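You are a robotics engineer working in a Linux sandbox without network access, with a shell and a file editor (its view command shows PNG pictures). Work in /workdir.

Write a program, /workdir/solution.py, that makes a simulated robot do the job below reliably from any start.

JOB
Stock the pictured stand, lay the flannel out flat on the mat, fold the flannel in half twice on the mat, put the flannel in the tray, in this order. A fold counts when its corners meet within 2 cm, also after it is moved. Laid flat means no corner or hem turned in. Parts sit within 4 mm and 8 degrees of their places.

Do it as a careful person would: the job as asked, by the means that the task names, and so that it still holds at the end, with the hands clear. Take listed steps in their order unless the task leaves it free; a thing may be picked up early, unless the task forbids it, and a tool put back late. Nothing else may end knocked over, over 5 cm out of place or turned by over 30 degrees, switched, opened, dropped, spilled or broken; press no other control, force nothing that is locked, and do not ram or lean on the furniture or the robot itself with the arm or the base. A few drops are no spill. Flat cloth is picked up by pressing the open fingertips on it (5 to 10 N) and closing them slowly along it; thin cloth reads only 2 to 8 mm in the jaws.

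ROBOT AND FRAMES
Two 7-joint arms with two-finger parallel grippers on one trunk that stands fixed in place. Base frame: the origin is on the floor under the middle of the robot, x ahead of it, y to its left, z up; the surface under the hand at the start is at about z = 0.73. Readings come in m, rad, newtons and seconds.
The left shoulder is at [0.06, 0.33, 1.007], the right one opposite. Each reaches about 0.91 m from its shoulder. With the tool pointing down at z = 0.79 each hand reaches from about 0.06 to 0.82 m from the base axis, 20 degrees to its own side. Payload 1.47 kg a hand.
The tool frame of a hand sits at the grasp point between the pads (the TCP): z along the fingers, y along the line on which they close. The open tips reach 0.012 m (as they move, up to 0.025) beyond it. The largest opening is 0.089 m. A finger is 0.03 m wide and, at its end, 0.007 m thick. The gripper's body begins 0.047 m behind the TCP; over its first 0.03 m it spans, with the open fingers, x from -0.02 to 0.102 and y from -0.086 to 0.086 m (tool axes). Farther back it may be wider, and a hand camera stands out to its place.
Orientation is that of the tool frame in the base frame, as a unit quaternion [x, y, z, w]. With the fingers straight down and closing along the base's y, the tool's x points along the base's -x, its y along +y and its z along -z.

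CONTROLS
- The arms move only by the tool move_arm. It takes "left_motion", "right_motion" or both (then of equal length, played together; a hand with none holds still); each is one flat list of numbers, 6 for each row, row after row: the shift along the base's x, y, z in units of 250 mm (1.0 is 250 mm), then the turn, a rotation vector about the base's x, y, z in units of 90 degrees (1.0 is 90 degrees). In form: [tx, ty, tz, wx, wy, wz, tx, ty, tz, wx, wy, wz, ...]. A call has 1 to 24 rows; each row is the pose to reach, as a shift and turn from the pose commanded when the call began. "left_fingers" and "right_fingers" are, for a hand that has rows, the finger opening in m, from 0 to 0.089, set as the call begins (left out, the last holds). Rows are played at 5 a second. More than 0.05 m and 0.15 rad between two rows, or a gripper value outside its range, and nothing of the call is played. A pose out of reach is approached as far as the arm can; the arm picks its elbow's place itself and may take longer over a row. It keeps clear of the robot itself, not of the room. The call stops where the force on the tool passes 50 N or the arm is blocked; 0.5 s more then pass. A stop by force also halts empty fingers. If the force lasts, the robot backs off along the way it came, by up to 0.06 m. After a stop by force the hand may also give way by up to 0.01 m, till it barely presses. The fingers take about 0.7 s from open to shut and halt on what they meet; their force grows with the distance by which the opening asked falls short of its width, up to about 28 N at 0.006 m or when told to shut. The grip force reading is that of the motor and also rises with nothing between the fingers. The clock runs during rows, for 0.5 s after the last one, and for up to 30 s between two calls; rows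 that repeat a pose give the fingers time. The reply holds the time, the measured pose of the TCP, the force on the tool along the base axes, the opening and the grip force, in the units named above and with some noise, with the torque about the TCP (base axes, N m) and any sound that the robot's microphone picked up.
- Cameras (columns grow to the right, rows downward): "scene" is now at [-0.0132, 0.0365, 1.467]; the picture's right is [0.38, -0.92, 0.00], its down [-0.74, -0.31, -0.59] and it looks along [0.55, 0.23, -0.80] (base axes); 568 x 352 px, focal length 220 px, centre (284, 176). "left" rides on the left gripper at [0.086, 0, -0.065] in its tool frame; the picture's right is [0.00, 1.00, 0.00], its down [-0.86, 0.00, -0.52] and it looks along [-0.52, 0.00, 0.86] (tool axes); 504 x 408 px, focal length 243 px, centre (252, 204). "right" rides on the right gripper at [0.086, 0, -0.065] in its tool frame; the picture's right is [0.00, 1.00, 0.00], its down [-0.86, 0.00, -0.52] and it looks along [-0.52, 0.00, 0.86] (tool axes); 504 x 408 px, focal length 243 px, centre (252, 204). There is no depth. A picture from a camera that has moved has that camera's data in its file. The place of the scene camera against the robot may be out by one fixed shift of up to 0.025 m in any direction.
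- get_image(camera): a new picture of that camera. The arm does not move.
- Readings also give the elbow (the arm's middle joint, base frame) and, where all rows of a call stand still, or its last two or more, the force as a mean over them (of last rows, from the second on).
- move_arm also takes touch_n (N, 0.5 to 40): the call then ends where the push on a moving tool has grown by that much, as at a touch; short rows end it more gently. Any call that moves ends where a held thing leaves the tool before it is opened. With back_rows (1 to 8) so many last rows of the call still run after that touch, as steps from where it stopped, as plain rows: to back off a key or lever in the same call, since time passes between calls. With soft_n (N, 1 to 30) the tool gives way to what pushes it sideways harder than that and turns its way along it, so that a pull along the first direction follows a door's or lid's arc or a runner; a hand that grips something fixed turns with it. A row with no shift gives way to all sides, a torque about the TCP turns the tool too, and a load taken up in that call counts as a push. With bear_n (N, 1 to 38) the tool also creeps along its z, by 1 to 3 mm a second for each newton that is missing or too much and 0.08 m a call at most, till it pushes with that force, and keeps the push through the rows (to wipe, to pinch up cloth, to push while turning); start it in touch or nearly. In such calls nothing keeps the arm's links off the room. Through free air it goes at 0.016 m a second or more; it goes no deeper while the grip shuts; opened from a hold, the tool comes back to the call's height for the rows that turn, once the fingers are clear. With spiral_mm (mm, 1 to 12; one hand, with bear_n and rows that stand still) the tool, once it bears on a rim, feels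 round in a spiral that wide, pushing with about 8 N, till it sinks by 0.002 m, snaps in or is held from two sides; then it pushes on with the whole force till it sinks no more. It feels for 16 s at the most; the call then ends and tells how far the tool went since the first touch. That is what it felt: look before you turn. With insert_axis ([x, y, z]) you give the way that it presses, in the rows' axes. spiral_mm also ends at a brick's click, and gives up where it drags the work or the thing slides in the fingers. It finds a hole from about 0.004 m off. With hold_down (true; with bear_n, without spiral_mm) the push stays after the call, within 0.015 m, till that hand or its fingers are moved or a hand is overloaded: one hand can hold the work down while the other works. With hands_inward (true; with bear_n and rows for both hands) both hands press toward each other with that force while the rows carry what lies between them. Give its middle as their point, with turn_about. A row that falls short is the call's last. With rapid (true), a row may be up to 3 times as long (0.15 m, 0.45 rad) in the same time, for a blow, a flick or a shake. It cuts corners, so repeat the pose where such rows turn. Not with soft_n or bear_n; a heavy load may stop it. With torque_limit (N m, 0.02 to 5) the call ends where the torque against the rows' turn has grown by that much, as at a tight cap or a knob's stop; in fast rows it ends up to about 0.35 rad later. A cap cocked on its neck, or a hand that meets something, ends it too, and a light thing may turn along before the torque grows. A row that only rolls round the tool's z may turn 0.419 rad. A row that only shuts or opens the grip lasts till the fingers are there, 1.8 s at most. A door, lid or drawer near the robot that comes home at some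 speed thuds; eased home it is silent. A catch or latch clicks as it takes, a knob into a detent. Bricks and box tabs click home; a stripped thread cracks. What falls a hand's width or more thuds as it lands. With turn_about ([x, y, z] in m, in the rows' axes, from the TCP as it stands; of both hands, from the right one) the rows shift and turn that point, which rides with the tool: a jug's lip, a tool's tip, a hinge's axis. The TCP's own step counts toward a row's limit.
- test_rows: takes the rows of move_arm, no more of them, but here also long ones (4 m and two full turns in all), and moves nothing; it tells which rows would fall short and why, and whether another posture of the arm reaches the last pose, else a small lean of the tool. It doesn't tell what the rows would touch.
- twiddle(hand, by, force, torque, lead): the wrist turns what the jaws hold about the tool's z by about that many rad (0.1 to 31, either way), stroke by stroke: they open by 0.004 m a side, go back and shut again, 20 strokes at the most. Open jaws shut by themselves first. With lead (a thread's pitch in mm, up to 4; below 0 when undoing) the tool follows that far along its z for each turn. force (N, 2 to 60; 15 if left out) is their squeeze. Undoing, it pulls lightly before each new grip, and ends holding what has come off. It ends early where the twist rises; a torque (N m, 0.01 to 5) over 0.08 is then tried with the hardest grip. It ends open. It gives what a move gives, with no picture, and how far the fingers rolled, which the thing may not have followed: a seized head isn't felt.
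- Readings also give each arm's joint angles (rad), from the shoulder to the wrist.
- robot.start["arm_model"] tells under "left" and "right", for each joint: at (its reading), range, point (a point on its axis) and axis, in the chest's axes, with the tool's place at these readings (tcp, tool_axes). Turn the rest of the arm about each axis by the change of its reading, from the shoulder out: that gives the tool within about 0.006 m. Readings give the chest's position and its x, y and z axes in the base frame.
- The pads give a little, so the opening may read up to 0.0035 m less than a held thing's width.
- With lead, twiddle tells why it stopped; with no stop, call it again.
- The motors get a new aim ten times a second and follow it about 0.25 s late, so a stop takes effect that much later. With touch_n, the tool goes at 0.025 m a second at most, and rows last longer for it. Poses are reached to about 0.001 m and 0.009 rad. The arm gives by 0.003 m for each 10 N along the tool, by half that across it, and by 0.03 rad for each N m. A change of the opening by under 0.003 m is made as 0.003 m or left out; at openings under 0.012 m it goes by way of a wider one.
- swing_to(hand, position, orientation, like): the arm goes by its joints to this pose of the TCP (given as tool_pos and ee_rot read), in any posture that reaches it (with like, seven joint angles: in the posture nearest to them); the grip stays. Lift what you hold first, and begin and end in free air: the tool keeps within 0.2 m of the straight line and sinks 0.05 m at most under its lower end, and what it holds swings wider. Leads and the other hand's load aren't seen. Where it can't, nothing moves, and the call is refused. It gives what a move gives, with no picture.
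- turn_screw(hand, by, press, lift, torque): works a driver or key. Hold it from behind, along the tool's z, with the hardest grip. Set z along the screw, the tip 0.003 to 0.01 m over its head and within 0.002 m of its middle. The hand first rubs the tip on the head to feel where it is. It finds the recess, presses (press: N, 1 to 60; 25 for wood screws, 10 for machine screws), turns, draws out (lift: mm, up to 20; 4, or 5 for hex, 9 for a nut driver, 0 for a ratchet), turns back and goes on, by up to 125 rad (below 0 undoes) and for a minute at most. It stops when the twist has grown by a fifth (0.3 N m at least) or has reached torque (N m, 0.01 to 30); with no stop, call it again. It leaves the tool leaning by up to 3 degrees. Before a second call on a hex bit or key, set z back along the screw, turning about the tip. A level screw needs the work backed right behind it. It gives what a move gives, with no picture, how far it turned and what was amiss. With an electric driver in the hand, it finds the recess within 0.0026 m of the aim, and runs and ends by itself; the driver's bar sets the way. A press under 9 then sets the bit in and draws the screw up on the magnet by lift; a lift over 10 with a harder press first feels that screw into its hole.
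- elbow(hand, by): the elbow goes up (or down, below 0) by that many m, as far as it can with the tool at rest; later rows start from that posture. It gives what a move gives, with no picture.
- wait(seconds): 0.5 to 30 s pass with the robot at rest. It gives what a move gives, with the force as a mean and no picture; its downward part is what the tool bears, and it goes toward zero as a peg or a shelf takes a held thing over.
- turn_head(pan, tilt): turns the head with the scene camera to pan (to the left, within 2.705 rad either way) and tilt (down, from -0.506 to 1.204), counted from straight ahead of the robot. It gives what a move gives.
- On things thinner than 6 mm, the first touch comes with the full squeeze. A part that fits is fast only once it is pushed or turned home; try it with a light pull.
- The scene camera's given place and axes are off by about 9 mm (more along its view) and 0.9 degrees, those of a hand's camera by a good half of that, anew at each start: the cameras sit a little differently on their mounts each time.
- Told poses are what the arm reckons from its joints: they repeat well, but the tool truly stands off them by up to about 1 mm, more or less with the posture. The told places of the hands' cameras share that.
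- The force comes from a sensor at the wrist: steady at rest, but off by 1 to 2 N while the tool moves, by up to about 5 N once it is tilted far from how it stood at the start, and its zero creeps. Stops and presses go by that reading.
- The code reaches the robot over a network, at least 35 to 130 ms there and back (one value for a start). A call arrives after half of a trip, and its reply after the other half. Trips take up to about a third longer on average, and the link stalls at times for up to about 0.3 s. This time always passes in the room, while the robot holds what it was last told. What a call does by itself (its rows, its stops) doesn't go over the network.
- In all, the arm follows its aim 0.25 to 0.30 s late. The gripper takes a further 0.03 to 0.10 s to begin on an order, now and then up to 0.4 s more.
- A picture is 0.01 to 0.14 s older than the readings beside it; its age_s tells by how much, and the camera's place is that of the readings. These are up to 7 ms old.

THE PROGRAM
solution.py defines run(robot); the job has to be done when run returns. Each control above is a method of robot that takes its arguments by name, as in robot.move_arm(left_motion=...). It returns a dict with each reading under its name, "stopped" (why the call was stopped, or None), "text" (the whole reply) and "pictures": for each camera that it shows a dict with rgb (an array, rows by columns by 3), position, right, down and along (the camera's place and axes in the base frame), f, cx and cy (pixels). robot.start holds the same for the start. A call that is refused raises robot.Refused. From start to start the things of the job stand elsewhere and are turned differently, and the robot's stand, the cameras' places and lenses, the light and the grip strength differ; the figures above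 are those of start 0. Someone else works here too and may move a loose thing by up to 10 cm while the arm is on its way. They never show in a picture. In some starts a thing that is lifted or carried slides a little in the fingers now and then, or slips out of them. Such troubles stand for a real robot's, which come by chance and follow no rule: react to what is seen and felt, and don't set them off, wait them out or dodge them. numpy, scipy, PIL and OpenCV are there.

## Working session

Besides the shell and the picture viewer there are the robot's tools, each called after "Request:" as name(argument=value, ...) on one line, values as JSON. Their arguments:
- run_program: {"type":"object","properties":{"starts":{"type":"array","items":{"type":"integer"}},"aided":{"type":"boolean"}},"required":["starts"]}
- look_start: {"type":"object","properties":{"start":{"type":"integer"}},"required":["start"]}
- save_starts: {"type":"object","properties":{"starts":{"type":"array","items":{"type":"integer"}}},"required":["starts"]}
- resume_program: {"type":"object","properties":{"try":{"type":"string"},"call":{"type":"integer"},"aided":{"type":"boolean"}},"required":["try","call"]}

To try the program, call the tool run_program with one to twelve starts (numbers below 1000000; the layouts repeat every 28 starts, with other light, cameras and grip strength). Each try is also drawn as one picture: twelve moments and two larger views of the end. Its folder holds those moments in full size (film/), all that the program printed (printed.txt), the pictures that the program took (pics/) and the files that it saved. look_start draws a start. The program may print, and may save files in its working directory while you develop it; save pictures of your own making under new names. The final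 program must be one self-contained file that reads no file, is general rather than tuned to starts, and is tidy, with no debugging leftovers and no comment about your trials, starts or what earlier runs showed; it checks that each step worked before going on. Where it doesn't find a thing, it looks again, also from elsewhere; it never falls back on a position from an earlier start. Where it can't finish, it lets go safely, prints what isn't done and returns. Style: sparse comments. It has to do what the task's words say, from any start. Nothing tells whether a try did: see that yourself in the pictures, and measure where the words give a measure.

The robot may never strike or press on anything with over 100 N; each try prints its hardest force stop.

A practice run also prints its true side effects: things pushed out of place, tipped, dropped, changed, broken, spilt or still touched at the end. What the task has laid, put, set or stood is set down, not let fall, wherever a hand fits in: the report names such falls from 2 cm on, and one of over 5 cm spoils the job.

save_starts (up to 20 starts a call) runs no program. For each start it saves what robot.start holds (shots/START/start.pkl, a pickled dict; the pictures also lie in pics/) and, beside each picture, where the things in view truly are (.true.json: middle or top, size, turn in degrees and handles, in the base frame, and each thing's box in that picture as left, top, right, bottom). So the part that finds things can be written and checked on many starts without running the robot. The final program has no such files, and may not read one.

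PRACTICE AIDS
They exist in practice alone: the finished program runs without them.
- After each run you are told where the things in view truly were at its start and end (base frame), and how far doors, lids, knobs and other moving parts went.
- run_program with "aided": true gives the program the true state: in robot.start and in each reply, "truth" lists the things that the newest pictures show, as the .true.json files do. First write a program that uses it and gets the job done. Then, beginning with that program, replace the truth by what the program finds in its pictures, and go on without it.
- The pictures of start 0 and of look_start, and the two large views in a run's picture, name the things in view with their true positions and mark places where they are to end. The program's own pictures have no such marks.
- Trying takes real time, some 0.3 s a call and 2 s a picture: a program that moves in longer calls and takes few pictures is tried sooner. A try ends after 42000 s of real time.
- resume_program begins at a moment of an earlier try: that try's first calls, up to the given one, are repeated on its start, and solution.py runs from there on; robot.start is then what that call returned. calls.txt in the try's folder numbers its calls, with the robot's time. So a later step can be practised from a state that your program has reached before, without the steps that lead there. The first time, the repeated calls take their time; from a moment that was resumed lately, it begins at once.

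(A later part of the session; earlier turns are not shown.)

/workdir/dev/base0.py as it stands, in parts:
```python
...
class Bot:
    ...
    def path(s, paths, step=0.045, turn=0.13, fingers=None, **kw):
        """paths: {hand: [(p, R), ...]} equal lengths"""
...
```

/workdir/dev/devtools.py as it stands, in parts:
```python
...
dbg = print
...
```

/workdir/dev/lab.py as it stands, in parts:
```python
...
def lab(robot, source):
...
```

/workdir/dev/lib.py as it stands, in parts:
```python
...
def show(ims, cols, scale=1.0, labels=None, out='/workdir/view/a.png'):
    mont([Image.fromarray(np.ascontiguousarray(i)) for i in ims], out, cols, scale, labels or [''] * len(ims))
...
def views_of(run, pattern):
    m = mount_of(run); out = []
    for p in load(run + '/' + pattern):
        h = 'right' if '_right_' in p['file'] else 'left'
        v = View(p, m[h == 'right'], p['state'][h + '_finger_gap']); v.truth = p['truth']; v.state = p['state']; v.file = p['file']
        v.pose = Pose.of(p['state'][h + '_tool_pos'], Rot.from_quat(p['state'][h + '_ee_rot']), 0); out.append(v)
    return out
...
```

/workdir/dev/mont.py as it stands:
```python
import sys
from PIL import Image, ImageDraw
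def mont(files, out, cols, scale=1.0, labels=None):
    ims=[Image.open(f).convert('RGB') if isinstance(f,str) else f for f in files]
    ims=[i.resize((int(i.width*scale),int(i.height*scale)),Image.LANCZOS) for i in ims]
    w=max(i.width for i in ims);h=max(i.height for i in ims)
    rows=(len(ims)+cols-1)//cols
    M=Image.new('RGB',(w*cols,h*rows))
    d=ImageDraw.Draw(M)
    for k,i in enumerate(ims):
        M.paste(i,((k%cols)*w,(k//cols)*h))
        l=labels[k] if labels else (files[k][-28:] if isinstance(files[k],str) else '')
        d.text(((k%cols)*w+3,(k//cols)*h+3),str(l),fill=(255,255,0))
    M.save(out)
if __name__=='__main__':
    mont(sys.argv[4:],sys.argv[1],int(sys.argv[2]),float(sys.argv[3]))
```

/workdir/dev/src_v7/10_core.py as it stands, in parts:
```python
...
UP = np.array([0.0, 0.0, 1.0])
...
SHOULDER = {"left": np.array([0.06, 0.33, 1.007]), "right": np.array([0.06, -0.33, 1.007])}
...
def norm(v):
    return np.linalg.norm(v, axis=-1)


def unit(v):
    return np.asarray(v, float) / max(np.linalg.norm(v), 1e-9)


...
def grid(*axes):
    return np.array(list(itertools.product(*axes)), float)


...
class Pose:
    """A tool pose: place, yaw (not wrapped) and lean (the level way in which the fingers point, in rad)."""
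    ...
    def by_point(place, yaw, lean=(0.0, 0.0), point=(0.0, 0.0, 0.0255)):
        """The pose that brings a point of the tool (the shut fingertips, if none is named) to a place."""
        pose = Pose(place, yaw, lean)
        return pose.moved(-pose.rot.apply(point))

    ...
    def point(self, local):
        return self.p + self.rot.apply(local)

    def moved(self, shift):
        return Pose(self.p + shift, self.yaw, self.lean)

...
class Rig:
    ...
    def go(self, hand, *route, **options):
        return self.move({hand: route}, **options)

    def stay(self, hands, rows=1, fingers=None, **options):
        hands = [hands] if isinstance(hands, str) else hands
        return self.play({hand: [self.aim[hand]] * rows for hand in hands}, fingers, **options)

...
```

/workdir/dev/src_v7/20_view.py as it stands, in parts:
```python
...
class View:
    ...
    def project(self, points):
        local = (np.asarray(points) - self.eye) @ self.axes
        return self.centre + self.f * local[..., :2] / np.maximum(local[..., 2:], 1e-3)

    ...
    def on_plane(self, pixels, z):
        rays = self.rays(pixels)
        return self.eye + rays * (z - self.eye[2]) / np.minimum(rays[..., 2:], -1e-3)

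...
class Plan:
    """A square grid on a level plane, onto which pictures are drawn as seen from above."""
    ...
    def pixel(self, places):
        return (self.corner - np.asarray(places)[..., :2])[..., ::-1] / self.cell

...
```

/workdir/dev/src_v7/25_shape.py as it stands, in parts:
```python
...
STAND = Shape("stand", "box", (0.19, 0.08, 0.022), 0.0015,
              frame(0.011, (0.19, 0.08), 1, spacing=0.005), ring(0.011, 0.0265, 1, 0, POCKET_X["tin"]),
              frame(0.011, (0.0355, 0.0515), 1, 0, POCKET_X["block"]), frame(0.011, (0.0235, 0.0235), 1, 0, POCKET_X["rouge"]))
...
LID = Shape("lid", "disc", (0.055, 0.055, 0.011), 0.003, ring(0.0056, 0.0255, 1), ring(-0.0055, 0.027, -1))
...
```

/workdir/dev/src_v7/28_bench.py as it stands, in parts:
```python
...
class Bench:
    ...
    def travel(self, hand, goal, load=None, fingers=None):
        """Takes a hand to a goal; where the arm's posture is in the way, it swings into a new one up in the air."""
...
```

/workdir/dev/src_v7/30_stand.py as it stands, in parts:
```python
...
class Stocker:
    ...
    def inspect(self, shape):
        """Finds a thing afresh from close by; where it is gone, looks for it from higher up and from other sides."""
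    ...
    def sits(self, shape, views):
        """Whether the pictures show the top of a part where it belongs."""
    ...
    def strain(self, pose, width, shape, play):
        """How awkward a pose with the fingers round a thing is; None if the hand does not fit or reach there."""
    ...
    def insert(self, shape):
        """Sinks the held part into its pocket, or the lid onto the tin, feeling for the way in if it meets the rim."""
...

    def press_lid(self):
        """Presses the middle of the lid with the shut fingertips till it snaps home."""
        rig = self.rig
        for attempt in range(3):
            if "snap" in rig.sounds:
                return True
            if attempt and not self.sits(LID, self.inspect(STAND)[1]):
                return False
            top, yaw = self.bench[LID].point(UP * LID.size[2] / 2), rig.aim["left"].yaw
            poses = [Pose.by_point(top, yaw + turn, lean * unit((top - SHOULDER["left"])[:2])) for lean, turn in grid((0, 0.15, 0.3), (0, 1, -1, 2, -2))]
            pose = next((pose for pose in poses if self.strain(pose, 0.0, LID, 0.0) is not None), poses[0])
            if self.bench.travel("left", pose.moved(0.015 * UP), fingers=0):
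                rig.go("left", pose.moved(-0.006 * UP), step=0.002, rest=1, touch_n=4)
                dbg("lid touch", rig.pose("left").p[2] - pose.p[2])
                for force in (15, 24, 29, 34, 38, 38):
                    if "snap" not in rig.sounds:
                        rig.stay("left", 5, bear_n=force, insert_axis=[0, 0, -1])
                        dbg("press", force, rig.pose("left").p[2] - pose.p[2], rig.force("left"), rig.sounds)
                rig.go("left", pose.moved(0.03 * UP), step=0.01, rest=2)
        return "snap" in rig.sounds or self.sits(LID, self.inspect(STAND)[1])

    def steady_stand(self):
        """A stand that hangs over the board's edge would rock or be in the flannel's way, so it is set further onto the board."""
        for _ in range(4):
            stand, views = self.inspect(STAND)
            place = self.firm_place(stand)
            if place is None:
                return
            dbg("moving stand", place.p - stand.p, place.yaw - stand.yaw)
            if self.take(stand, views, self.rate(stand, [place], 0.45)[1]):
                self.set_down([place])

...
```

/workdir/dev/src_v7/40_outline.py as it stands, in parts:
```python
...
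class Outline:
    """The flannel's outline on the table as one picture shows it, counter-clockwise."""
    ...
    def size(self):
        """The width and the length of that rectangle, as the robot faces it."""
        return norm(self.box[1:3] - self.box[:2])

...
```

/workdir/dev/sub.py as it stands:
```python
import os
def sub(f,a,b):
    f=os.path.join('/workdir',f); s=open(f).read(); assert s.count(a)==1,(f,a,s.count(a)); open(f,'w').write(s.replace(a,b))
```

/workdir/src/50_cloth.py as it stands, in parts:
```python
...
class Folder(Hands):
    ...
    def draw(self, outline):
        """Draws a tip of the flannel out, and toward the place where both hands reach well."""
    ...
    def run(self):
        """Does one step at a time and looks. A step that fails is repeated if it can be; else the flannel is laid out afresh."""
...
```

```bash
cd /workdir; python3 - <<'E'
import sys; sys.path.insert(0,'dev')
from sub import sub
s=open('src/30_stand.py').read()
a=s.index('    def press_lid(self):'); b=s.index('    def steady_stand(self):')
s=s[:a]+'''    def press_lid(self):
        """Presses the middle of the lid with the shut fingertips till it snaps home. One that is felt too high is cocked, and is left."""
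        rig, top = self.rig, self.bench[LID].point(UP * LID.size[2] / 2)
        poses = [Pose.by_point(top, rig.aim["left"].yaw + turn, lean * unit((top - SHOULDER["left"])[:2]))
                 for lean, turn in grid((0, 0.15, 0.3), (0, 1, -1, 2, -2))]
        pose = next((pose for pose in poses if self.strain(pose, 0.0, LID, 0.0) is not None), poses[0])
        if "snap" in rig.sounds or not self.bench.travel("left", pose.moved(0.015 * UP), fingers=0):
            return "snap" in rig.sounds
        rig.go("left", pose.moved(-0.006 * UP), step=0.002, rest=1, touch_n=4)
        dbg("lid touch", rig.pose("left").p[2] - pose.p[2])
        for force in (15, 24, 29, 34, 38, 38):
            rig.stay("left", 5, bear_n=force, insert_axis=[0, 0, -1])
            height = rig.pose("left").p[2] - pose.p[2]
            dbg("press", force, height, rig.force("left"), rig.sounds)
            if "snap" in rig.sounds or not -0.0045 < height < 0.0025:
                break
        rig.go("left", pose.moved(0.03 * UP), step=0.01, rest=2)
        return "snap" in rig.sounds or -0.0045 < height < -0.002 and self.sits(LID, self.inspect(STAND)[1])

'''+s[b:]
open('src/30_stand.py','w').write(s)
E
cat dev/hist.py; for d in runs/050_*; do echo "== $d"; cat $d/printed.txt | cut -c1-210 | head -24; done
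```

```text
"""hist.py run...: one line per step: what was held, result"""
import sys,re
for r in sys.argv[1:]:
    print('==',r); held=[]; gaps=[]; out=''
    for l in open('/workdir/runs/%s/log.txt'%r):
        if l.startswith('near'): last=l.split()[1][0]+':'+re.search(r'c\d\[.*',l).group(0).replace(' ','')
        elif l.startswith('choose'): held.append('%s/%s'%(l.split()[1],''.join('FR'['False' in x] for x in re.findall(r'(True|False)',l)))); last=''
        elif l.startswith('pinch'): held.append((globals().get('last') or '')+' g'+','.join('%.1f'%(1000*float(x)) for x in re.findall(r'0\.\d+',l))); last=''
        elif l.startswith('stretched'): held.append('s%.0f'%(1000*float(l.split()[2])))
        elif l.startswith('outline'):
            m=re.search(r'uneven ([\d.]+).*open ([\d.]+) top [\d.]+ (.*)own (.*)',l)
            out='u%.0f o%s %sz%s'%(float(m.group(1)),m.group(2),m.group(3),[int(c.split(',')[2]) for c in m.group(4).split()]) if m else l[:40].strip()
        elif l.startswith('STEP'): print(' ',' '.join(held),'=>',out,l.split('->')[1].strip()); held=[]
        elif l.startswith(('!!','The ','Neither')): held.append('['+l.strip()[:50]+']')
== runs/050_start364
lay flat 3.4 g3.6 g2.9 o0.86  z1,12,1,1 >0 t=372
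lay flat 0.9 g2.9 g2.9 curl1.1shear4.9c0[-1,-1,1] o1.00  z1,1,12,10 >1 t=449
foldonce g2.5,2.5 o0.50 P9,10 z1,1,1,1 >2 t=495
foldgain g3.6 g2.5 g4.0 o0.26 A74 z1,1,1,1 >3 t=566
brinther g3.6,4.0 o0.26 A62 z3,1,1,1 >3 t=616
brinther g3.2,3.2 o0.28 A37 z11,11,1,9 >3 t=690
brinther g4.3,3.6 o0.26 A32 z8,4,10,8 >0 t=759
lay flat 1.8 g4.0 g3.6 o0.27 P7,29 z1,28,2,10 >0 t=836
lay flat 3.9 g3.2 g3.6 o0.24  z1,15,1,1 >0 t=906
lay flat 1.1 g3.2 g0.0 g2.5 o0.25  z8,1,1,12 >0 t=996
end t=1071
== runs/050_start365
lay flat 2.4 g1.6 g3.5 o0.81  z1,1,1,7 >0 t=393
lay flat 3.2 g2.9 g8.0 o0.98  z10,1,1,1 >0 t=460
lay flat 2.1 g2.9 g2.9 o0.99  z1,11,10,14 >0 t=534
lay flat 1.6 g2.9 g2.6 o0.99  z4,1,1,10 >0 t=604
lay flat 1.1 g2.9 g2.9 o0.98  z1,11,9,11 >0 t=674
lay flat 0.9 g2.9 g2.9 o0.99  z1,11,4,1 >0 t=756
lay flat 2.4 g2.9 g2.9 curl10.1shear0.7c0[-6,5,12] o1.00  z12,1,12,12 >0 t=833
lay flat 0.4 g1.9 g1.9 curl6.4shear2.5c1[-6,3,10] flat:own1 o1.00  z1,10,1,3 >1 t=909
foldonce g2.6,2.6 o0.52 P9,15 z1,11,1,1 >2 t=954
end t=1020
== runs/050_start367
lay flat 2.5 g2.3 g5.3 o0.82  z1,4,1,-9 >0 t=328
lay flat 1.2 g2.3 g2.6 curl0.3shear1.6c0[-2,2,1] o1.00  z1,10,12,21 >1 t=398
foldonce g2.0,2.3 o0.87  z1,9,11,20 >0 t=438
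lay flat 1.3 g2.6 o0.89  z1,2,11,20 >0 t=478
lay flat 1.9 g2.6 g2.6 o0.99  z1,2,6,21 >0 t=551
lay flat 0.9 g2.6 g2.6 curl2.0shear1.8c0[0,0,3] o1.00  z3,10,8,1 >1 t=627
foldonce g2.0,2.3 o0.87  z3,12,8,1 >0 t=667
lay flat 1.8 g2.6 g2.6 o0.99  z1,7,3,1 >0 t=742
lay flat 1.0 g9.9 o0.98  z1,6,3,1 >0 t=777
lay flat 0.2 g2.6 g2.6 curl8.3shear3.3c0[-7,5,11] o0.99  z11,11,14,20 >0 t=852
lay flat 0.9 g2.6 g2.6 curl1.3shear2.7c2[-1,0,1] o0.98  z10,17,1,1 >1 t=932
end t=936
== runs/050_start368
lay flat 3.2 g1.5 g2.7 o0.89  z1,6,1,1 >0 t=425
lay flat 1.8 g3.2 g2.7 o1.00  z1,7,1,1 >0 t=499
lay flat 2.0 g2.7 g2.7 curl9.5shear0.4c3[-3,4,12] o1.00  z11,5,1,12 >0 t=574
lay flat 1.4 g2.7 curl10.3shear2.2c3[-2,5,12] o0.98  z15,6,1,12 >0 t=622
lay flat 1.1 g2.7 g2.7 curl1.5shear0.4c0[1,-2,1] o1.00  z1,5,9,10 >1 t=703
foldonce g2.4,2.4 o0.50 P4,16 z1,1,1,9 >2 t=749
foldgain g2.7 g12.1 g4.1 o0.26 A66 z1,1,1,1 >3 t=822
brinther g3.6,4.8 o0.27 A59 z3,2,1,1 >3 t=877
brinther g3.6,4.1 o0.27 A52 z5,1,1,1 >3 t=932
brinther g2.7,4.1 o0.28 A62 z6,2,1,1 >0 t=987
end t=1050
== runs/050_start369
lay flat 2.7 g1.6 g2.3 curl2.7shear11.7c1[-2,1,4] o0.98  z1,4,1,1 >0 t=378
lay flat 0.7 g2.9 g2.9 curl0.4shear2.3c0[-3,2,1] o1.00  z1,10,11,11 >1 t=458
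foldonce g2.3,2.3 o0.53 P6,15 z3,13,1,1 >2 t=506
foldgain g3.6 g3.6 o0.27 A18 z4,1,1,2 >3 t=592
brinther g3.6,8.3 o0.27 A14 z6,1,3,4 >4 t=664
put tray g3.6,12.7 o0.27 A68 z6,5,5,6 >0 t=722
lay flat 2.9 g2.3 g2.1 o0.32  z2,1,8,23 >0 t=814
lay flat 5.5 g2.9 o0.35  z3,1,8,19 >0 t=850
lay flat 5.5 g9.9 o0.35  z2,1,4,17 >0 t=884
lay flat 3.5 g2.9 g2.9 o0.70  z1,1,10,8 >0 t=964
lay flat 1.8 g3.6 g2.9 o0.71  z1,1,4,2 >0 t=1037
end t=1064
== runs/050_start370
lay flat 2.0 g2.4 g9.9 o0.92  z1,8,1,1 >0 t=499
lay flat 1.1 g2.7 g2.7 curl12.2shear5.8c3[-10,10,15] o0.98  z10,9,1,15 >0 t=570
lay flat 0.4 g2.7 g2.4 o0.98  z1,3,7,1 >0 t=648
lay flat 0.8 g2.7 g2.7 curl9.5shear4.3c3[-7,7,13] o0.99  z9,9,1,13 >0 t=728
lay flat 2.0 g2.7 g2.4 o0.99  z1,2,7,1 >0 t=806
lay flat 1.1 g2.7 g2.7 curl8.7shear4.5c3[-5,10,13] flat:own1 o0.99  z10,10,1,13 >1 t=887
foldonce g2.4,2.4 o0.51 P12,20 z10,1,5,15 >2 t=936
foldgain g4.1 g3.1 g4.1 o0.27 A39 z1,1,5,18 >3 t=1034
brinther g4.8,4.4 o0.27 A48 z1,3,6,17 >3 t=1106
brinther g4.4,4.1 o0.27 A45 z1,3,6,18 >3 t=1179
end t=1204
== runs/050_start371
lay flat 3.3 g3.2 g2.7 o0.76  z3,4,1,1 >0 t=392
lay flat 2.0 g2.7 g2.7 curl1.9shear3.0c0[1,-2,1] o1.00  z1,1,10,11 >1 t=463
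foldonce g2.4,2.4 o0.53 P7,9 z1,5,1,1 >2 t=510
foldgain g3.6 g2.4 g4.1 o0.26 A85 z1,1,1,2 >3 t=582
brinther g4.1,2.7 o0.29 P6,24 z1,6,1,2 >0 t=640
lay flat 3.9 g11.2 o0.31 P25,50 z1,8,2,1 >0 t=675
lay flat 3.5 g2.7 g2.7 o0.66  z14,10,9,6 >0 t=757
lay flat 1.3 g2.7 g2.7 curl7.5shear3.1c3[-3,5,9] o0.99  z6,5,5,9 >0 t=835
lay flat 0.6 g2.4 g2.7 curl3.5shear5.2c0[-3,3,4] o1.00  z4,10,11,10 >1 t=914
foldonce g2.7,2.4 o0.52 P10,16 z7,1,1,9 >2 t=966
end t=1028
== runs/050_start372
lay flat 2.3 g5.1 g4.1 o0.44  z27,6,1,1 >0 t=435
lay flat 3.9 g2.7 g4.1 o0.61  z27,8,16,1 >0 t=502
lay flat 5.4 g11.9 g11.6 o0.82  z1,8,1,23 >0 t=576
lay flat 1.3 g3.2 g2.4 o0.97  z1,9,1,1 >0 t=640
lay flat 1.2 g2.7 g2.7 curl4.7shear7.5c0[-1,2,6] o0.99  z6,4,11,18 >1 t=721
foldonce g2.4,2.4 o0.52 P10,29 z9,6,1,1 >0 t=765
lay flat 0.6 g2.7 g1.9 o0.59  z1,12,1,25 >0 t=836
lay flat 3.9 g6.5 g2.7 o1.00  z3,1,13,12 >0 t=902
lay flat 2.4 g2.7 g2.4 o1.00  z1,1,9,12 >0 t=987
lay flat 2.2 g2.7 g4.3 o1.00  z5,10,10,1 >0 t=1062
end t=1070
== runs/050_start374
lay flat 6.3 g4.1 o0.38  z-1,1,1,1 >0 t=302
lay flat 3.5 g10.5 g2.4 o0.97  z1,1,3,11 >0 t=382
lay flat 1.2 g2.7 g2.0 curl4.1shear6.9c1[2,1,1] o0.99  z1,1,2,10 >1 t=460
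foldonce g2.4,2.4 o0.51 P12,14 z1,3,3,1 >2 t=506
foldgain g4.1 g7.1 o0.27 A36 z4,4,1,2 >3 t=587
brinther g5.1,4.1 o0.26 A31 z6,4,1,4 >3 t=653
brinther g3.7,12.2 o0.26 A56 z3,4,5,2 >3 t=704
brinther g3.7,11.9 o0.26 A50 z3,5,5,2 >0 t=754
lay flat 1.1 g4.1 g3.7 o0.22 P8,10 z4,3,15,6 >0 t=827
lay flat 5.0 g2.7 g3.1 o0.26 P15,34 z1,1,11,3 >0 t=901
lay flat 4.6 g6.1 o0.26 P16,35 z1,1,8,3 >0 t=942
lay flat 4.9 g11.6 o0.26 P14,35 z1,1,7,3 >0 t=981
end t=990
== runs/050_start383
lay flat 6.0 g2.9 g3.6 o0.44  z3,4,6,4 >0 t=343
lay flat 5.5 g3.6 g43.7 g1.9 o0.87  z3,8,1,4 >0 t=423
lay flat 1.4 g1.9 g2.9 curl3.4shear11.3c0[0,5,2] o0.99  z2,1,11,1 >0 t=498
lay flat 1.5 g2.9 g2.9 curl2.5shear6.4c2[-2,0,1] o0.98  z7,12,1,3 >1 t=576
foldonce g2.4,2.4 stri:own0 o0.51 P14,26 z1,17,1,1 >2 t=619
foldgain g4.3 g2.4 g3.6 o0.27 A69 z6,1,1,3 >3 t=694
brinther g0.0,3.6 o0.26 A68 z5,1,1,3 >3 t=740
brinther g4.8,2.4 o0.30 P20,56 z7,1,1,1 >0 t=793
lay flat 3.3 g3.2 g3.6 o0.37 P14,43 z1,1,7,1 >0 t=875
lay flat 3.0 g3.2 g3.2 o0.42  z12,3,1,2 >0 t=950
end t=972
== runs/050_start384
lay flat 2.2 g1.5 g3.6 o0.81  z1,8,1,12 >0 t=318
lay flat 2.2 g2.9 g2.9 curl9.1shear1.1c3[-4,-4,2] flat:own0 o1.00  z1,9,1,2 >1 t=393
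foldonce g2.5,2.5 o0.51 P5,9 z5,1,1,3 >2 t=441
foldgain g3.6 g5.1 o0.27 A18 z1,1,2,5 >3 t=529
brinther g4.0,6.1 pack:own0 o0.27 A15 z1,2,4,6 >4 t=604
put tray g4.4,12.0 o0.28 P13,22 z5,6,19,8 >0 t=663
lay flat 3.6 g10.8 g10.8 o0.72  z31,1,1,10 >0 t=738
lay flat 4.5 g2.9 g2.9 o0.71  z36,1,2,7 >0 t=819
lay flat 5.0 g2.9 o0.84  z3,1,11,2 >0 t=861
lay flat 3.2 g2.9 g2.9 o0.87  z7,2,1,1 >0 t=943
end t=1010
== runs/050_start391
lay flat 3.1 g2.4 g2.4 o0.66  z1,33,3,1 >0 t=447
lay flat 1.7 g3.2 g2.8 o0.69  z8,-11,1,1 >0 t=524
lay flat 2.0 g2.8 g2.8 curl1.3shear2.5c1[0,4,1] o0.99  z1,1,2,1 >1 t=595
foldonce g2.4,2.4 o0.51 P9,15 z3,2,1,1 >2 t=639
foldgain g3.6 g2.4 g4.0 o0.28 A54 z3,5,2,1 >3 t=710
brinther g2.4,3.6 o0.28 A55 z3,5,3,1 >3 t=753
brinther g4.8,4.4 o0.28 A57 z3,6,4,1 >3 t=802
brinther g3.6,4.4 o0.28 A62 z3,6,3,1 >0 t=855
lay flat 0.7 g12.4 g1.6 o0.28  z4,13,3,1 >0 t=930
lay flat 3.6 g2.0 g10.8 o0.58  z3,23,4,15 >0 t=1001
end t=1038
```

```bash
cd /workdir; cat src/40_outline.py; cat dev/flats.py; for r in 365 370 372 367 368; do echo == $r; grep -E '^outline' runs/050_start$r/log.txt | cut -c1-170; done
```

```text
# ---------------------------------------------------------------- seeing the flannel

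Tip = namedtuple("Tip", "p index angle ways")


def purple(view):
    """Above 0 where a pixel has the flannel's colour."""
    _, red, green = view.tones.transpose(2, 0, 1)
    return np.minimum(red - green - 0.4, 3 * np.minimum(-green - 0.1, red + 0.03))


def crossing(first, second):
    """Where the lines through two runs of points cross."""
    normals = [np.linalg.svd(points - points.mean(0))[2][1] for points in (first, second)]
    return np.linalg.lstsq(normals, [normal @ points.mean(0) for normal, points in zip(normals, (first, second))], rcond=None)[0]


class Outline:
    """The flannel's outline on the table as one picture shows it, counter-clockwise."""
    STEP = 0.002

    def __init__(self, view, middle, size, height):
        self.view, self.plan = view, Plan(middle, size, 0.0012, TABLE + height)
        image, seen = self.plan.draw(view, purple(view))
        labels, count = ndimage.label(ndimage.binary_opening((image > 0) & seen, iterations=1))
        sizes = np.bincount(labels.ravel(), minlength=2)[1:]
        self.mask = ndimage.binary_fill_holes(labels == np.argmax(sizes) + 1)
        self.area, self.tips = self.mask.sum() * self.plan.cell ** 2, []
        self.found = self.whole = self.area > 0.0008
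        if self.found:
            self.trace(cv2.distanceTransform(np.pad(seen[1:-1, 1:-1], 1).astype(np.uint8), cv2.DIST_L2, 3) * self.plan.cell)

    def trace(self, margin):
        pixels = max(cv2.findContours(self.mask.astype(np.uint8), cv2.RETR_EXTERNAL, cv2.CHAIN_APPROX_NONE)[0], key=len)[:, 0]
        points = ndimage.gaussian_filter1d(self.plan.place(pixels), 1.0, axis=0, mode="wrap")
        points = points if cv2.contourArea(points.astype(np.float32), True) > 0 else points[::-1]
        run = vec(0, np.cumsum(norm(np.roll(points, -1, 0) - points)))
        self.points = np.column_stack([np.interp(np.arange(0, run[-1], self.STEP), run, vec(column, column[0])) for column in points.T])
        self.inside = self.plan.places[self.mask][::7]
        self.middle = self.inside.mean(0)
        open_view = sample(margin, self.plan.pixel(self.points)[None])[0] > 0.005
        self.whole, self.seen = open_view.all(), open_view
        ahead, behind = (np.roll(self.points, -k, 0) - self.points for k in (14, -14))
        angles = (angle_of(behind.T) - angle_of(ahead.T)) % (2 * PI)
        sharpest = (angles == ndimage.minimum_filter1d(angles, 15, mode="wrap")) & ndimage.minimum_filter1d(open_view, 15, mode="wrap")
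        self.tips = [self.tip_at(index, angles[index]) for index in np.flatnonzero(sharpest & (angles < 2.5))]

    def tip_at(self, index, angle):
        legs = {side: self.points[(index + side * np.arange(3, 18)) % len(self.points)] for side in (1, -1)}
        p, sharp = self.points[index], crossing(*legs.values())
        p = sharp if norm(sharp - p) < 0.005 else p
        return Tip(p, index, angle, {side: unit(leg[6:].mean(0) - p) for side, leg in legs.items()})

    def covers(self, place):
        return sample(self.mask.astype(np.uint8), self.plan.pixel(place)[None, None])[0, 0] > 0

    @cached_property
    def box(self):
        """The corners of the smallest rectangle round the outline: near left, near right, far right, far left."""
        corners = cv2.boxPoints(cv2.minAreaRect(self.points.astype(np.float32))).astype(float)
        corners = corners[np.argsort(angle_of((corners - self.middle).T))]
        return np.roll(corners, -np.argmax([unit(corners[k] - corners[(k + 1) % 4]) @ heading(1.4) for k in range(4)]), 0)

    @cached_property
    def corners(self):
        return np.array([self.tip_at(np.argmin(norm(self.points - corner)), PI / 2).p for corner in self.box])

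    @property
    def size(self):
        """The width and the length of that rectangle, as the robot faces it."""
        return norm(self.box[1:3] - self.box[:2])

    def unevenness(self):
        """By how much the outline falls short of the flat flannel's, in m."""
        sides, diagonals = norm(np.roll(self.corners, -1, 0) - self.corners), norm(self.corners[:2] - self.corners[2:])
        return max(SIDE - sides.min(), 1.414 * SIDE - diagonals.mean(), SIDE - self.area / SIDE)

    def beside(self, side, shares):
        """The points of the outline at these shares of the way along a side: 0 near, 1 right, 2 far, 3 left."""
        start, end = self.box[side % 4], self.box[(side + 1) % 4]
        return self.points[[np.argmin(norm(self.points - start - share * (end - start))) for share in shares]]

    @cached_property
    def frame(self):
        """Where the lines of the four sides cross."""
        sides = [self.beside(side, np.linspace(0.1, 0.9, 25)) for side in range(4)]
        return np.array([crossing(sides[k - 1], sides[k]) for k in range(4)])

    def shear(self):
        """By how much the right side is ahead of the left one, either way."""
        return np.ptp(norm(self.frame[:2] - self.frame[2:])) / 1.414

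    def bluntness(self):
        """How much is missing of the bluntest corner."""
        return max(((corner - self.points) @ unit(corner - self.middle)).min() for corner in self.frame)

    def midline(self, side):
        """The points of a side and of the opposite one that lie halfway between the other two."""
        shares = np.linspace(0.08, 0.24, 9)
        inner = np.array([(self.beside(side + 1, run) + self.beside(side + 3, 1 - run)).mean(0) / 2 for run in (shares, 1 - shares)])
        way = unit(inner[1] - inner[0])
        return np.array([inner[0] + way * ((self.beside(side + k, (0.45, 0.5, 0.55)).mean(0) - inner[0]) @ way) for k in (0, 2)])

    def crease_ends(self):
        """The ends of the near side, left and right; stray corners further back do not shift them."""
        near, shares = self.beside(0, np.linspace(0.1, 0.9, 25)), np.linspace(0.1, 0.35, 12)
        along = np.linalg.svd(near - near.mean(0))[2][0]
        return np.array([near.mean(0) + along * ((side.mean(0) - near.mean(0)) @ along) for side in (self.beside(3, 1 - shares), self.beside(1, shares))])

    def curl(self, corner, view):
        """About how high a corner stands: by that much it seems to stick out in a low view from over the cloth."""
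        low = Outline(view, corner, 0.34, self.plan.z - TABLE)
        points = low.points[low.seen] if low.found else np.zeros((0, 2))
        beyond = np.array([-cv2.pointPolygonTest(self.points.astype(np.float32), tuple(point), True) for point in points])
        tip, hems = beyond[norm(points - corner) < 0.035], beyond[np.abs(norm(points - corner) - 0.09) < 0.03]
        return tip.max() - np.median(hems) if len(tip) and len(hems) else 0.0

    def is_folded(self, width, length, leeway):
        """Whether it is a rectangle of this size; layers that do not meet make it larger and leave its corners empty."""
        excess = self.size - [width, length] - 0.002
        return bool((np.abs(excess) < 0.0095 + leeway).all() and self.area > (0.962 - 4 * leeway) * self.size.prod())

    def open_side(self):
        """The ends of the side at which a strip or a packet unfolds; none if it is neither."""
        return self.box[1:3] if self.is_folded(SIDE / 2, SIDE, 0.035) else self.box[2:] if self.is_folded(SIDE / 2, SIDE / 2, 0.025) else []

    def outermost(self, place, way):
        """The point of the outline near a place that sticks out most along a way."""
        offsets = self.points - place
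        return self.points[np.argmax(offsets @ way - 8 * norm(offsets) ** 2)]

    def unmoved(self, views):
        """Whether new pictures show each side of the outline where it was."""
        ahead = np.roll(self.points, -4, 0) - np.roll(self.points, 4, 0)
        inward = 0.008 * left_of(ahead.T).T / norm(ahead)[:, None]
        seen, agrees = np.zeros((2, len(ahead)), bool)
        for view in views:
            inner, outer = (view.project(np.insert(self.points + side * inward, 2, self.plan.z, 1)) for side in (1, -1))
            shown = view.shows(inner) & view.shows(outer)
            seen |= shown
            agrees |= shown & (sample(purple(view), inner[None])[0] > 0) & (sample(purple(view), outer[None])[0] < 0)
        sides = [seen & (inward @ unit(a - b) > 0.006) for a, b in zip(self.box, np.roll(self.box, 1, 0))]
        dbg("unmoved", [(side.sum(), agrees[side].sum()) for side in sides])
        return all(agrees[side].mean() > 0.4 for side in sides if side.sum() > 20)

    def tip_near(self, place, into):
        """The nearest tip from which the cloth lies the way into; None if there is none."""
        tips = [tip for tip in self.tips if norm(tip.p - place) < 0.03 and tip.angle < 2.2 and unit(tip.ways[1] + tip.ways[-1]) @ unit(into) > 0.6]
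        return min(tips, key=lambda tip: norm(tip.p - place)).p if tips else None

    def hems(self):
        """Pairs of tips that may be the two ends of a hem, the likeliest first, each with a cost."""
        found, count, spread = [], len(self.points), rises(self.area / SIDE ** 2, 0.35, 0.7)
        for a, b in itertools.permutations(self.tips, 2):
            length = norm(b.p - a.p)
            if (b.index - a.index) % count < 0.55 * count and 0.1 < length < SIDE + 0.02:
                outside = np.mean((self.inside - a.p) @ left_of(unit(b.p - a.p)) < -0.004)
                blunt = sum(2 * rises(tip.angle, 1.7, 2.5) + 0.8 * abs(tip.angle - 0.6 - spread) for tip in (a, b))
                found.append((blunt + 14 * outside + abs(SIDE - length) * (4 + 14 * spread) + 25 * max(0, 0.16 - length), a, b))
        return sorted(found, key=lambda hem: hem[0])

"""flats.py run...: the flat state before the first fold, corners enlarged"""
import sys; sys.path.insert(0,'/workdir/dev')
from lib import *
ims=[];lab=[]
for r in sys.argv[1:]:
    vs=[v for v in views_of('runs/'+r,'p*_left_view_of.pkl') if 'flannel' in v.truth and v.truth['flannel']['lies_open']>.96]
    vs=[v for v in vs if norm(v.eye[:2]-v.truth['flannel']['centre'][:2])<.25]
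    v=vs[0]; T=v.truth['flannel']
    g=lambda im:(np.clip(im/255*1.3,0,1)**.6*255).astype(np.uint8)
    pl=Plan(T['centre'],.42,.42/240,.732); ims.append(g(pl.draw(v,v.rgb)[0])); lab.append(r[4:])
    for k,q in enumerate(T['own_corners']):
        c=np.array(q[:2])+.02*unit(np.array(T['centre'][:2])-q[:2])
        pl=Plan(c,.1,.1/240,.732); im=g(pl.draw(v,v.rgb)[0])
        cv2.circle(im,tuple(pl.pixel(v.on_plane(v.project(q),.732)).round().astype(int).tolist()),2,(255,255,0))
        ims.append(im); lab.append('c%d z%d'%(k,(q[2]-.73)*1000))
show(ims,5,1,lab)
== 365
outline 0.197 uneven 275.2 [0.1755 0.1918] open 0.19 top 0.803  own 367,249,9 410,186,1 529,117,6 544,308,2 fill 0.656 True
outline 0.813 uneven 87.7 [0.3359 0.3156] open 0.81 top 0.77  own 275,59,1 538,151,1 403,380,1 198,373,7 fill 0.860 True
outline 1.004 uneven 9.0 [0.3396 0.3384] open 0.98 top 0.744  own 279,66,10 285,380,1 612,394,1 603,61,1 fill 0.981 True
outline 1.013 uneven 8.5 [0.3408 0.3408] open 0.99 top 0.744  own 608,42,1 598,360,11 276,376,10 278,42,14 fill 0.979 True
outline 0.999 uneven 7.9 [0.3397 0.3396] open 0.99 top 0.744  own 247,373,4 570,385,1 608,59,1 275,46,10 fill 0.972 True
outline 1.013 uneven 6.9 [0.3432 0.3408] open 0.98 top 0.742  own 610,38,1 597,361,11 274,378,9 278,46,11 fill 0.972 True
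outline 1.001 uneven 11.6 [0.3428 0.3381] open 0.99 top 0.747  own 272,44,1 592,69,11 592,395,4 286,374,1 fill 0.969 True
outline 1.025 uneven 5.1 [0.3418 0.3416] open 1.0 top 0.745  own 603,39,12 280,51,1 278,375,12 605,371,12 fill 0.985 True
outline 1.018 uneven 3.5 [0.3399 0.3409] open 1.0 top 0.74  own 291,40,1 619,50,10 628,379,1 291,376,3 fill 0.986 True
outline 0.509 uneven 176.1 [0.1707 0.3451] open 0.52 top 0.747 PAIRS 9 15 own 281,124,1 608,130,11 619,127,1 281,133,1 fill 0.970 True
== 370
outline 0.209 uneven 265.1 [0.2149 0.1851] open 0.2 top 0.81  own 323,209,5 383,177,1 542,162,1 477,338,2 fill 0.589 True
outline 0.937 uneven 54.0 [0.3361 0.3375] open 0.92 top 0.753  own 289,43,1 611,108,8 495,402,1 242,338,1 fill 0.927 True
outline 1.014 uneven -1.3 [0.3408 0.3406] open 0.98 top 0.745  own 285,41,10 285,372,9 620,376,1 606,46,15 fill 0.980 True
outline 1.006 uneven 16.0 [0.343  0.3396] open 0.98 top 0.738  own 615,32,1 617,366,3 283,369,7 301,53,1 fill 0.969 True
outline 1.020 uneven 6.1 [0.3419 0.3419] open 0.99 top 0.743  own 285,40,9 285,374,9 618,377,1 604,53,13 fill 0.980 True
outline 1.008 uneven 15.3 [0.3421 0.3396] open 0.99 top 0.738  own 614,28,1 618,363,2 284,367,7 299,52,1 fill 0.974 True
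outline 1.022 uneven 4.3 [0.3421 0.3408] open 0.99 top 0.743  own 285,38,10 285,372,10 617,376,1 605,52,13 fill 0.984 True
outline 0.516 uneven 169.2 [0.1718 0.3446] open 0.51 top 0.747 PAIRS 12 20 own 281,95,10 279,103,1 615,85,5 602,97,15 fill 0.979 True
outline 0.267 uneven 245.5 [0.175  0.1797] open 0.27 top 0.76 ALL 39 own 436,57,1 467,80,1 468,71,5 440,78,18 fill 0.953 True
outline 0.275 uneven 243.0 [0.1833 0.1819] open 0.27 top 0.759 ALL 48 own 437,62,1 473,93,3 474,88,6 446,91,17 fill 0.924 True
outline 0.276 uneven 242.7 [0.1826 0.1853] open 0.27 top 0.764 ALL 45 own 448,69,1 482,99,3 483,97,6 453,100,18 fill 0.914 True
== 372
outline 0.208 uneven 273.5 [0.1792 0.2091] open 0.21 top 0.804  own 352,258,16 387,207,1 538,130,1 542,331,3 fill 0.622 True
outline 0.453 uneven 185.7 [0.3078 0.2578] open 0.44 top 0.772  own 272,104,27 379,146,6 505,361,1 249,373,1 fill 0.641 True
outline 0.622 uneven 126.7 [0.3248 0.2917] open 0.61 top 0.764  own 480,84,27 275,126,8 282,389,16 545,256,1 fill 0.737 True
outline 0.826 uneven 58.3 [0.3271 0.3316] open 0.82 top 0.756  own 221,110,1 525,91,8 549,412,1 314,404,23 fill 0.854 True
outline 0.972 uneven 23.8 [0.3418 0.3348] open 0.97 top 0.752  own 276,96,1 584,139,9 567,468,1 249,420,1 fill 0.953 True
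outline 1.004 uneven 7.3 [0.3425 0.3409] open 0.99 top 0.748  own 603,70,6 274,102,4 293,426,11 612,395,18 fill 0.965 True
outline 0.508 uneven 175.6 [0.1714 0.3455] open 0.52 top 0.748 PAIRS 10 29 own 619,149,9 288,154,6 280,156,1 601,170,1 fill 0.962 True
outline 0.599 uneven 163.9 [0.3416 0.2808] open 0.59 top 0.761  own 214,420,1 282,112,12 535,272,1 266,425,25 fill 0.701 True
outline 1.014 uneven 10.8 [0.3385 0.3432] open 1.0 top 0.743  own 610,78,3 276,106,1 297,432,13 612,401,12 fill 0.980 True
outline 1.007 uneven 11.9 [0.3399 0.3389] open 1.0 top 0.742  own 279,99,1 300,425,1 633,408,9 599,92,12 fill 0.981 True
outline 1.015 uneven 10.0 [0.3412 0.3413] open 1.0 top 0.741  own 606,80,5 624,408,10 292,431,10 291,114,1 fill 0.978 True
== 367
outline 0.205 uneven 266.2 [0.201  0.1824] open 0.21 top 0.822  own 339,212,5 400,179,1 556,175,1 456,347,1 fill 0.629 True
outline 0.821 uneven 75.4 [0.3361 0.3077] open 0.82 top 0.767  own 222,79,1 524,119,4 465,441,1 204,376,-9 fill 0.891 True
outline 1.010 uneven 2.8 [0.3422 0.3387] open 1.0 top 0.751  own 579,48,1 249,50,10 248,385,12 570,369,21 fill 0.978 True
outline 0.889 uneven 41.1 [0.2991 0.3475] open 0.87 top 0.753  own 581,74,1 252,74,9 248,369,11 569,359,20 fill 0.960 True
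outline 0.911 uneven 37.5 [0.3072 0.3472] open 0.89 top 0.75  own 576,65,1 248,73,2 247,370,11 569,359,20 fill 0.959 True
outline 0.997 uneven 1.7 [0.3405 0.3385] open 0.99 top 0.751  own 224,61,1 240,392,2 573,387,6 548,62,21 fill 0.971 True
outline 1.012 uneven 3.8 [0.3394 0.3408] open 1.0 top 0.74  own 583,36,3 579,371,10 246,374,8 247,42,1 fill 0.982 True
outline 0.893 uneven 44.9 [0.2988 0.3448] open 0.87 top 0.758  own 585,68,3 576,365,12 249,366,8 249,73,1 fill 0.973 True
outline 1.004 uneven 11.8 [0.3422 0.3375] open 0.99 top 0.746  own 263,57,1 572,59,7 570,394,3 254,373,1 fill 0.976 True
outline 0.993 uneven 13.1 [0.3415 0.336 ] open 0.98 top 0.743  own 237,52,1 558,53,6 568,388,3 253,373,1 fill 0.971 True
outline 1.019 uneven 5.1 [0.3431 0.342 ] open 0.99 top 0.75  own 577,50,11 249,49,11 249,385,14 566,373,20 fill 0.975 True
outline 1.011 uneven 9.2 [0.3379 0.3421] open 0.98 top 0.747  own 247,384,10 256,56,17 584,50,1 577,378,1 fill 0.982 True
== 368
outline 0.275 uneven 243.0 [0.1835 0.2472] open 0.27 top 0.792  own 355,250,1 403,199,1 561,151,1 536,344,2 fill 0.679 True
outline 0.890 uneven 61.5 [0.3313 0.3359] open 0.89 top 0.754  own 360,90,1 617,110,6 647,440,1 311,416,1 fill 0.897 True
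outline 0.993 uneven 12.4 [0.3401 0.3368] open 1.0 top 0.746  own 311,109,1 636,124,7 630,456,1 324,436,1 fill 0.973 True
outline 1.017 uneven -1.4 [0.34   0.3395] open 1.0 top 0.743  own 312,108,11 311,439,5 649,439,1 642,107,12 fill 0.989 True
outline 0.991 uneven 6.6 [0.341  0.3382] open 0.98 top 0.745  own 302,109,15 310,436,6 647,429,1 622,98,12 fill 0.964 True
outline 1.011 uneven -2.0 [0.3396 0.3396] open 1.0 top 0.741  own 644,102,1 647,439,5 313,443,9 311,108,10 fill 0.984 True
outline 0.512 uneven 168.2 [0.1698 0.3456] open 0.5 top 0.748 PAIRS 4 16 own 657,161,1 653,163,1 314,170,1 323,160,9 fill 0.979 True
outline 0.261 uneven 247.5 [0.175  0.1825] open 0.26 top 0.755 ALL 66 own 487,108,1 483,111,1 474,102,1 423,125,1 fill 0.918 True
outline 0.263 uneven 246.8 [0.1846 0.1723] open 0.27 top 0.75 ALL 59 own 506,128,3 508,131,2 503,113,1 452,113,1 fill 0.929 True
outline 0.264 uneven 246.4 [0.1887 0.1734] open 0.27 top 0.751 ALL 52 own 496,128,5 499,126,1 495,108,1 449,111,1 fill 0.907 True
outline 0.275 uneven 246.2 [0.1921 0.178 ] open 0.28 top 0.774 ALL 62 own 506,150,6 511,133,2 509,114,1 478,95,1 fill 0.901 True
```

```bash
cd /workdir; grep -n -i -A22 'def smooth' runs/045_start280/solution.py | head -70; grep -h -B1 -A3 -i 'smooth\|stroke' runs/045_*/log.txt | cut -c1-200 | head -90
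```

```text
340:    def smooth(self):
341-        return cv2.GaussianBlur(self.rgb.astype(np.float32), (0, 0), 0.6) + 12
342-
343-    @cached_property
344-    def tones(self):
345-        """Brightness, red over green and green over blue, on log scales."""
346-        red, green, blue = np.log(self.smooth).transpose(2, 0, 1)
347-        return np.dstack([(red + green + blue) / 3, red - green, green - blue])
348-
349-
350-def sample(image, pixels):
351-    pixels = pixels.astype(np.float32)
352-    return cv2.remap(image, pixels[..., 0], pixels[..., 1], cv2.INTER_LINEAR, borderMode=cv2.BORDER_REPLICATE)
353-
354-
355-class Plan:
356-    """A square grid on a level plane, onto which pictures are drawn as seen from above."""
357-
358-    def __init__(self, middle, size, cell, z=TABLE):
359-        self.count, self.cell, self.z = int(size / cell), cell, z
360-        self.corner = np.asarray(middle)[:2] + size / 2
361-        self.places = self.place(np.indices((self.count, self.count))[::-1].transpose(1, 2, 0))
362-
--
1961:    def smooth(self, outline):
1962-        """Strokes each corner outward with the shut fingertips, just clear of the cloth, so that none stays curled up."""
1963-        strokes = {hand: [] for hand in HANDS}
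1964-        for corner in outline.box:
1965-            way, options = unit(corner - outline.middle), []
1966-            for hand, flip in itertools.product(HANDS, (-PI / 2, PI / 2)):
1967-                yaw = wrap(angle_of(way) + flip, azimuth(hand, corner) - PI)
1968-                route, cost = self.routes({hand: [Stop(corner + way * ahead, self.bench.support(corner - 0.02 * way) - TABLE + up, yaw)
1969-                                                  for ahead, up in ((-0.06, 0.04), (-0.055, 0.005), (-0.035, 0.0035), (0.004, 0.0035), (0.008, 0.04))]}, way)
1970-                options.append((cost + 0.05 * abs(yaw + PI / 2) + 0.5 * norm(corner - SHOULDER[hand][:2]), hand, route[hand]))
1971-            cost, hand, route = min(options, key=lambda option: option[0])
1972-            dbg("stroke", hand, round(cost, 2), corner_truth(corner), round(route[2].yaw, 2), route[3].lean)
1973-            strokes[hand] += [route] if cost < 4 else []
1974-        for hand in HANDS:
1975-            if strokes[hand]:
1976-                self.bench.park(other_hand(hand))
1977-            for route in strokes[hand]:
1978-                if self.bench.travel(hand, route[0], fingers=0):
1979-                    self.rig.go(hand, route[1], step=0.012, rest=1)
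1980-                    self.rig.go(hand, *route[2:], step=0.008, rest=1)
1981-
1982-    def spread(self, outline):
1983-        """One step toward a flat flannel: a hem is taken and laid afresh or, once it lies open, the corners are smoothed."""
STEP lay the flannel out flat -> 0 t=487
stroke left 0.17 c2[3, -3, 11] -2.35 [-0.  0.]
stroke right 0.26 c1[5, 7, 2] -0.79 [ 0. -0.]
stroke left 0.37 c0[-2, 3, 1] -2.35 [0. 0.]
stroke left 0.34 c3[-13, -8, 12] -0.79 [0. 0.]
outline 1.025 uneven -1.8 [0.3419 0.3444] open 1.0 top 0.743  own 651,40,1 314,43,2 312,376,11 642,372,10
STEP lay the flannel out flat -> 1 t=534
plan 0.01 Spot(middle=array([0.5005, 0.1957]), way=array([0., 1.]), run_up=0.11) [(array([0.6493, 0.2082]), np.float64(-3.15)), (array([0.3118, 0.2101]), np.float64(-0.01))]
--
STEP lay the flannel out flat -> 0 t=578
stroke left 0.16 c1[7, -4, 8] -2.35 [-0.0708  0.0706]
stroke right 0.25 c0[5, 2, 10] -0.78 [ 0. -0.]
stroke left 0.36 c3[-25, 32, 1] -2.34 [0. 0.]
stroke left 0.32 c2[-4, -1, 4] -0.79 [0. 0.]
outline 1.006 uneven 12.1 [0.342  0.3418] open 0.97 top 0.748  own 287,31,10 287,365,8 616,371,4 602,50,1
STEP lay the flannel out flat -> 1 t=624
plan 0.0 Spot(middle=array([0.4499, 0.1709]), way=array([0., 1.]), run_up=0.11) [(array([0.6185, 0.2035]), np.float64(-3.13)), (array([0.2813, 0.1989]), np.float64(0.01))]
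--
STEP lay the flannel out flat -> 0 t=659
stroke left 0.16 c3[11, -8, 1] -2.34 [-0.  0.]
stroke left 0.26 c0[9, 5, 11] -3.94 [ 0. -0.]
stroke left 0.33 c1[-5, 4, 7] -2.36 [0. 0.]
stroke left 0.32 c2[0, -2, 1] -0.79 [0. 0.]
outline 1.014 uneven 2.0 [0.3404 0.343 ] open 0.99 top 0.741  own 263,135,11 594,132,5 600,467,1 265,462,1
STEP lay the flannel out flat -> 1 t=701
plan 0.3 Spot(middle=array([0.4406, 0.2708]), way=array([0., 1.]), run_up=0.11) [(array([0.5969, 0.2981]), np.float64(-3.14)), (array([0.2621, 0.2981]), np.float64(-0.0))]
--
STEP lay the flannel out flat -> 0 t=354
stroke left 0.2 c3[33, -11, 1] -2.3 [-0.216   0.0578]
stroke right 0.24 c0[6, 2, 2] -0.74 [ 0. -0.]
stroke left 0.41 c1[-10, 5, 1] -2.3 [ 0.2155 -0.0597]
stroke left 0.3 c2[-1, 0, 1] -0.72 [0. 0.]
outline 0.987 uneven 19.0 [0.3374 0.3382] open 0.98 top 0.744  own 255,18,1 578,44,1 566,373,1 265,342,1
STEP lay the flannel out flat -> 0 t=399
spot [-0.0281 -0.0191] Spot(middle=array([0.4221, 0.1757]), way=array([-1.,  0.]), run_up=np.float64(0.052807336947660974))
--
STEP lay the flannel out flat -> 0 t=474
stroke left 0.18 c2[5, -3, 12] -2.38 [-0.1414  0.0028]
stroke right 0.23 c1[10, 6, 14] -0.8 [ 0. -0.]
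stroke right 0.42 c0[-2, 1, 1] -2.37 [ 0.2112 -0.0734]
stroke left 0.31 c3[-9, -8, 13] -0.8 [0. 0.]
outline 1.014 uneven 0.1 [0.3401 0.3408] open 0.98 top 0.743  own 626,34,1 299,40,13 294,372,11 622,367,12
STEP lay the flannel out flat -> 1 t=522
plan 0.45 Spot(middle=array([0.4268, 0.1577]), way=array([0., 1.]), run_up=0.11) [(array([0.628 , 0.2009]), np.float64(-6.3)), (array([0.2908, 0.205 ]), np.float64(-0.01))]
--
STEP fold the flannel once -> 0 t=580
stroke left 0.16 c2[3, -1, 11] -2.36 [-0.  0.]
stroke right 0.25 c1[11, 5, 13] -0.8 [ 0. -0.]
stroke left 0.97 c0[-2, 1, 1] -2.36 [ 0.6355 -0.3551]
stroke left 0.32 c3[-8, -4, 12] -0.79 [0. 0.]
outline 1.002 uneven 9.4 [0.3407 0.3394] open 0.98 top 0.743  own 651,62,1 329,67,13 322,399,10 649,397,12
STEP lay the flannel out flat -> 1 t=628
plan 12 Spot(middle=array([0.4268, 0.1577]), way=array([0., 1.]), run_up=0.11) None
--
STEP fold the flannel once -> 0 t=643
stroke left 0.17 c2[3, -2, 10] -2.36 [-0.  0.]
stroke right 0.27 c1[11, 5, 13] -0.79 [ 0. -0.]
stroke left 5.52 c0[-4, 1, 1] -2.36 [ 0.7767 -0.216 ]
stroke left 0.34 c3[-7, -2, 12] -0.79 [0. 0.]
outline 1.003 uneven 8.8 [0.3402 0.3395] open 0.98 top 0.743  own 651,62,1 329,65,13 322,399,10 650,397,11
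STEP lay the flannel out flat -> 1 t=680
plan 12 Spot(middle=array([0.4268, 0.1577]), way=array([0., 1.]), run_up=0.11) None
--
STEP fold the flannel once -> 0 t=696
stroke left 0.17 c2[3, -2, 10] -2.36 [-0.  0.]
stroke right 0.27 c1[11, 3, 13] -0.78 [ 0. -0.]
stroke left 5.57 c0[-4, 1, 1] -2.36 [ 0.7764 -0.2172]
stroke left 0.34 c3[-6, -3, 11] -0.79 [0. 0.]
outline 0.915 uneven 28.5 [0.339  0.3346] open 0.93 top 0.757  own 651,97,4 352,99,13 352,431,9 671,421,13
STEP lay the flannel out flat -> 0 t=735
spot [-0.0281 -0.0191] Spot(middle=array([0.4221, 0.1757]), way=array([-1.,  0.]), run_up=np.float64(0.052807336947660974))
--
STEP lay the flannel out flat -> 0 t=806
stroke left 0.18 c2[2, -2, 8] -2.4 [-0.0672  0.074 ]
stroke right 0.23 c1[8, 4, 11] -0.84 [ 0. -0.]
stroke right 0.47 c0[-2, 4, 1] -2.41 [ 0.2747 -0.1567]
stroke left 0.31 c3[-9, -3, 11] -0.83 [0. 0.]
outline 1.019 uneven -1.3 [0.3401 0.3412] open 1.0 top 0.742  own 629,23,1 297,36,11 307,371,8 636,357,11
STEP lay the flannel out flat -> 1 t=855
plan 0.51 Spot(middle=array([0.4268, 0.1577]), way=array([0., 1.]), run_up=0.11) [(array([0.638 , 0.1902]), np.float64(-6.32)), (array([0.3008, 0.2033]), np.float64(-0.04))]
--
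STEP fold the flannel once -> 0 t=912
stroke left 0.17 c2[2, -1, 8] -2.39 [-0.  0.]
stroke right 0.25 c1[5, 3, 11] -0.83 [ 0. -0.]
stroke left 1.33 c0[-3, 2, 1] -2.39 [ 0.6965 -0.308 ]
stroke left 0.33 c3[-8, -2, 11] -0.82 [0. 0.]
outline 1.022 uneven -3.1 [0.341  0.3419] open 1.0 top 0.741  own 630,24,1 297,35,11 307,371,8 637,358,11
STEP lay the flannel out flat -> 1 t=958
plan 2.29 Spot(middle=array([0.4268, 0.1577]), way=array([0., 1.]), run_up=0.11) [(array([0.638, 0.192]), np.float64(-6.31)), (array([0.3008, 0.2025]), np.float64(-0.03))]
--
```

```bash
cd /workdir; cat > dev/flats2.py <<'E'
"""flats2.py run...: every nearly flat state, corners enlarged (near left, near right, far right, far left)"""
import sys; sys.path.insert(0,'/workdir/dev')
from lib import *
ims=[];lab=[]
g=lambda im:(np.clip(im/255*1.3,0,1)**.6*255).astype(np.uint8)
for r in sys.argv[1:]:
    vs=[v for v in views_of('runs/'+r,'p*_view_of.pkl') if 'flannel' in v.truth and v.truth['flannel']['lies_open']>.96 and v.eye[2]>1.1]
    for v in vs:
        T=v.truth['flannel']; o=Outline(v,np.array(T['centre'][:2]),.9,.002); C=np.array(T['own_corners'])
        if not o.whole: continue
        for c in o.frame:
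            k=np.argmin(norm(C[:,:2]-c)); q=C[k]; u=unit(c-o.middle)
            pl=Plan(c-.02*u,.09,.09/150,.732); im=g(pl.draw(v,v.rgb)[0])
            cv2.circle(im,tuple(pl.pixel(v.on_plane(v.project(q),.732)).round().astype(int).tolist()),2,(255,255,0))
            ims.append(im); lab.append('%s c%d z%d in%.0f b%.0f'%(r[-3:],k,(q[2]-.73)*1000,(c-q[:2])@u*1000,((c-o.points)@u).min()*1000))
show(ims,12,1,lab)
E
python3 dev/flats2.py 050_start365 050_start370 050_start372 050_start368 050_start367
```

```text
(no output)
```

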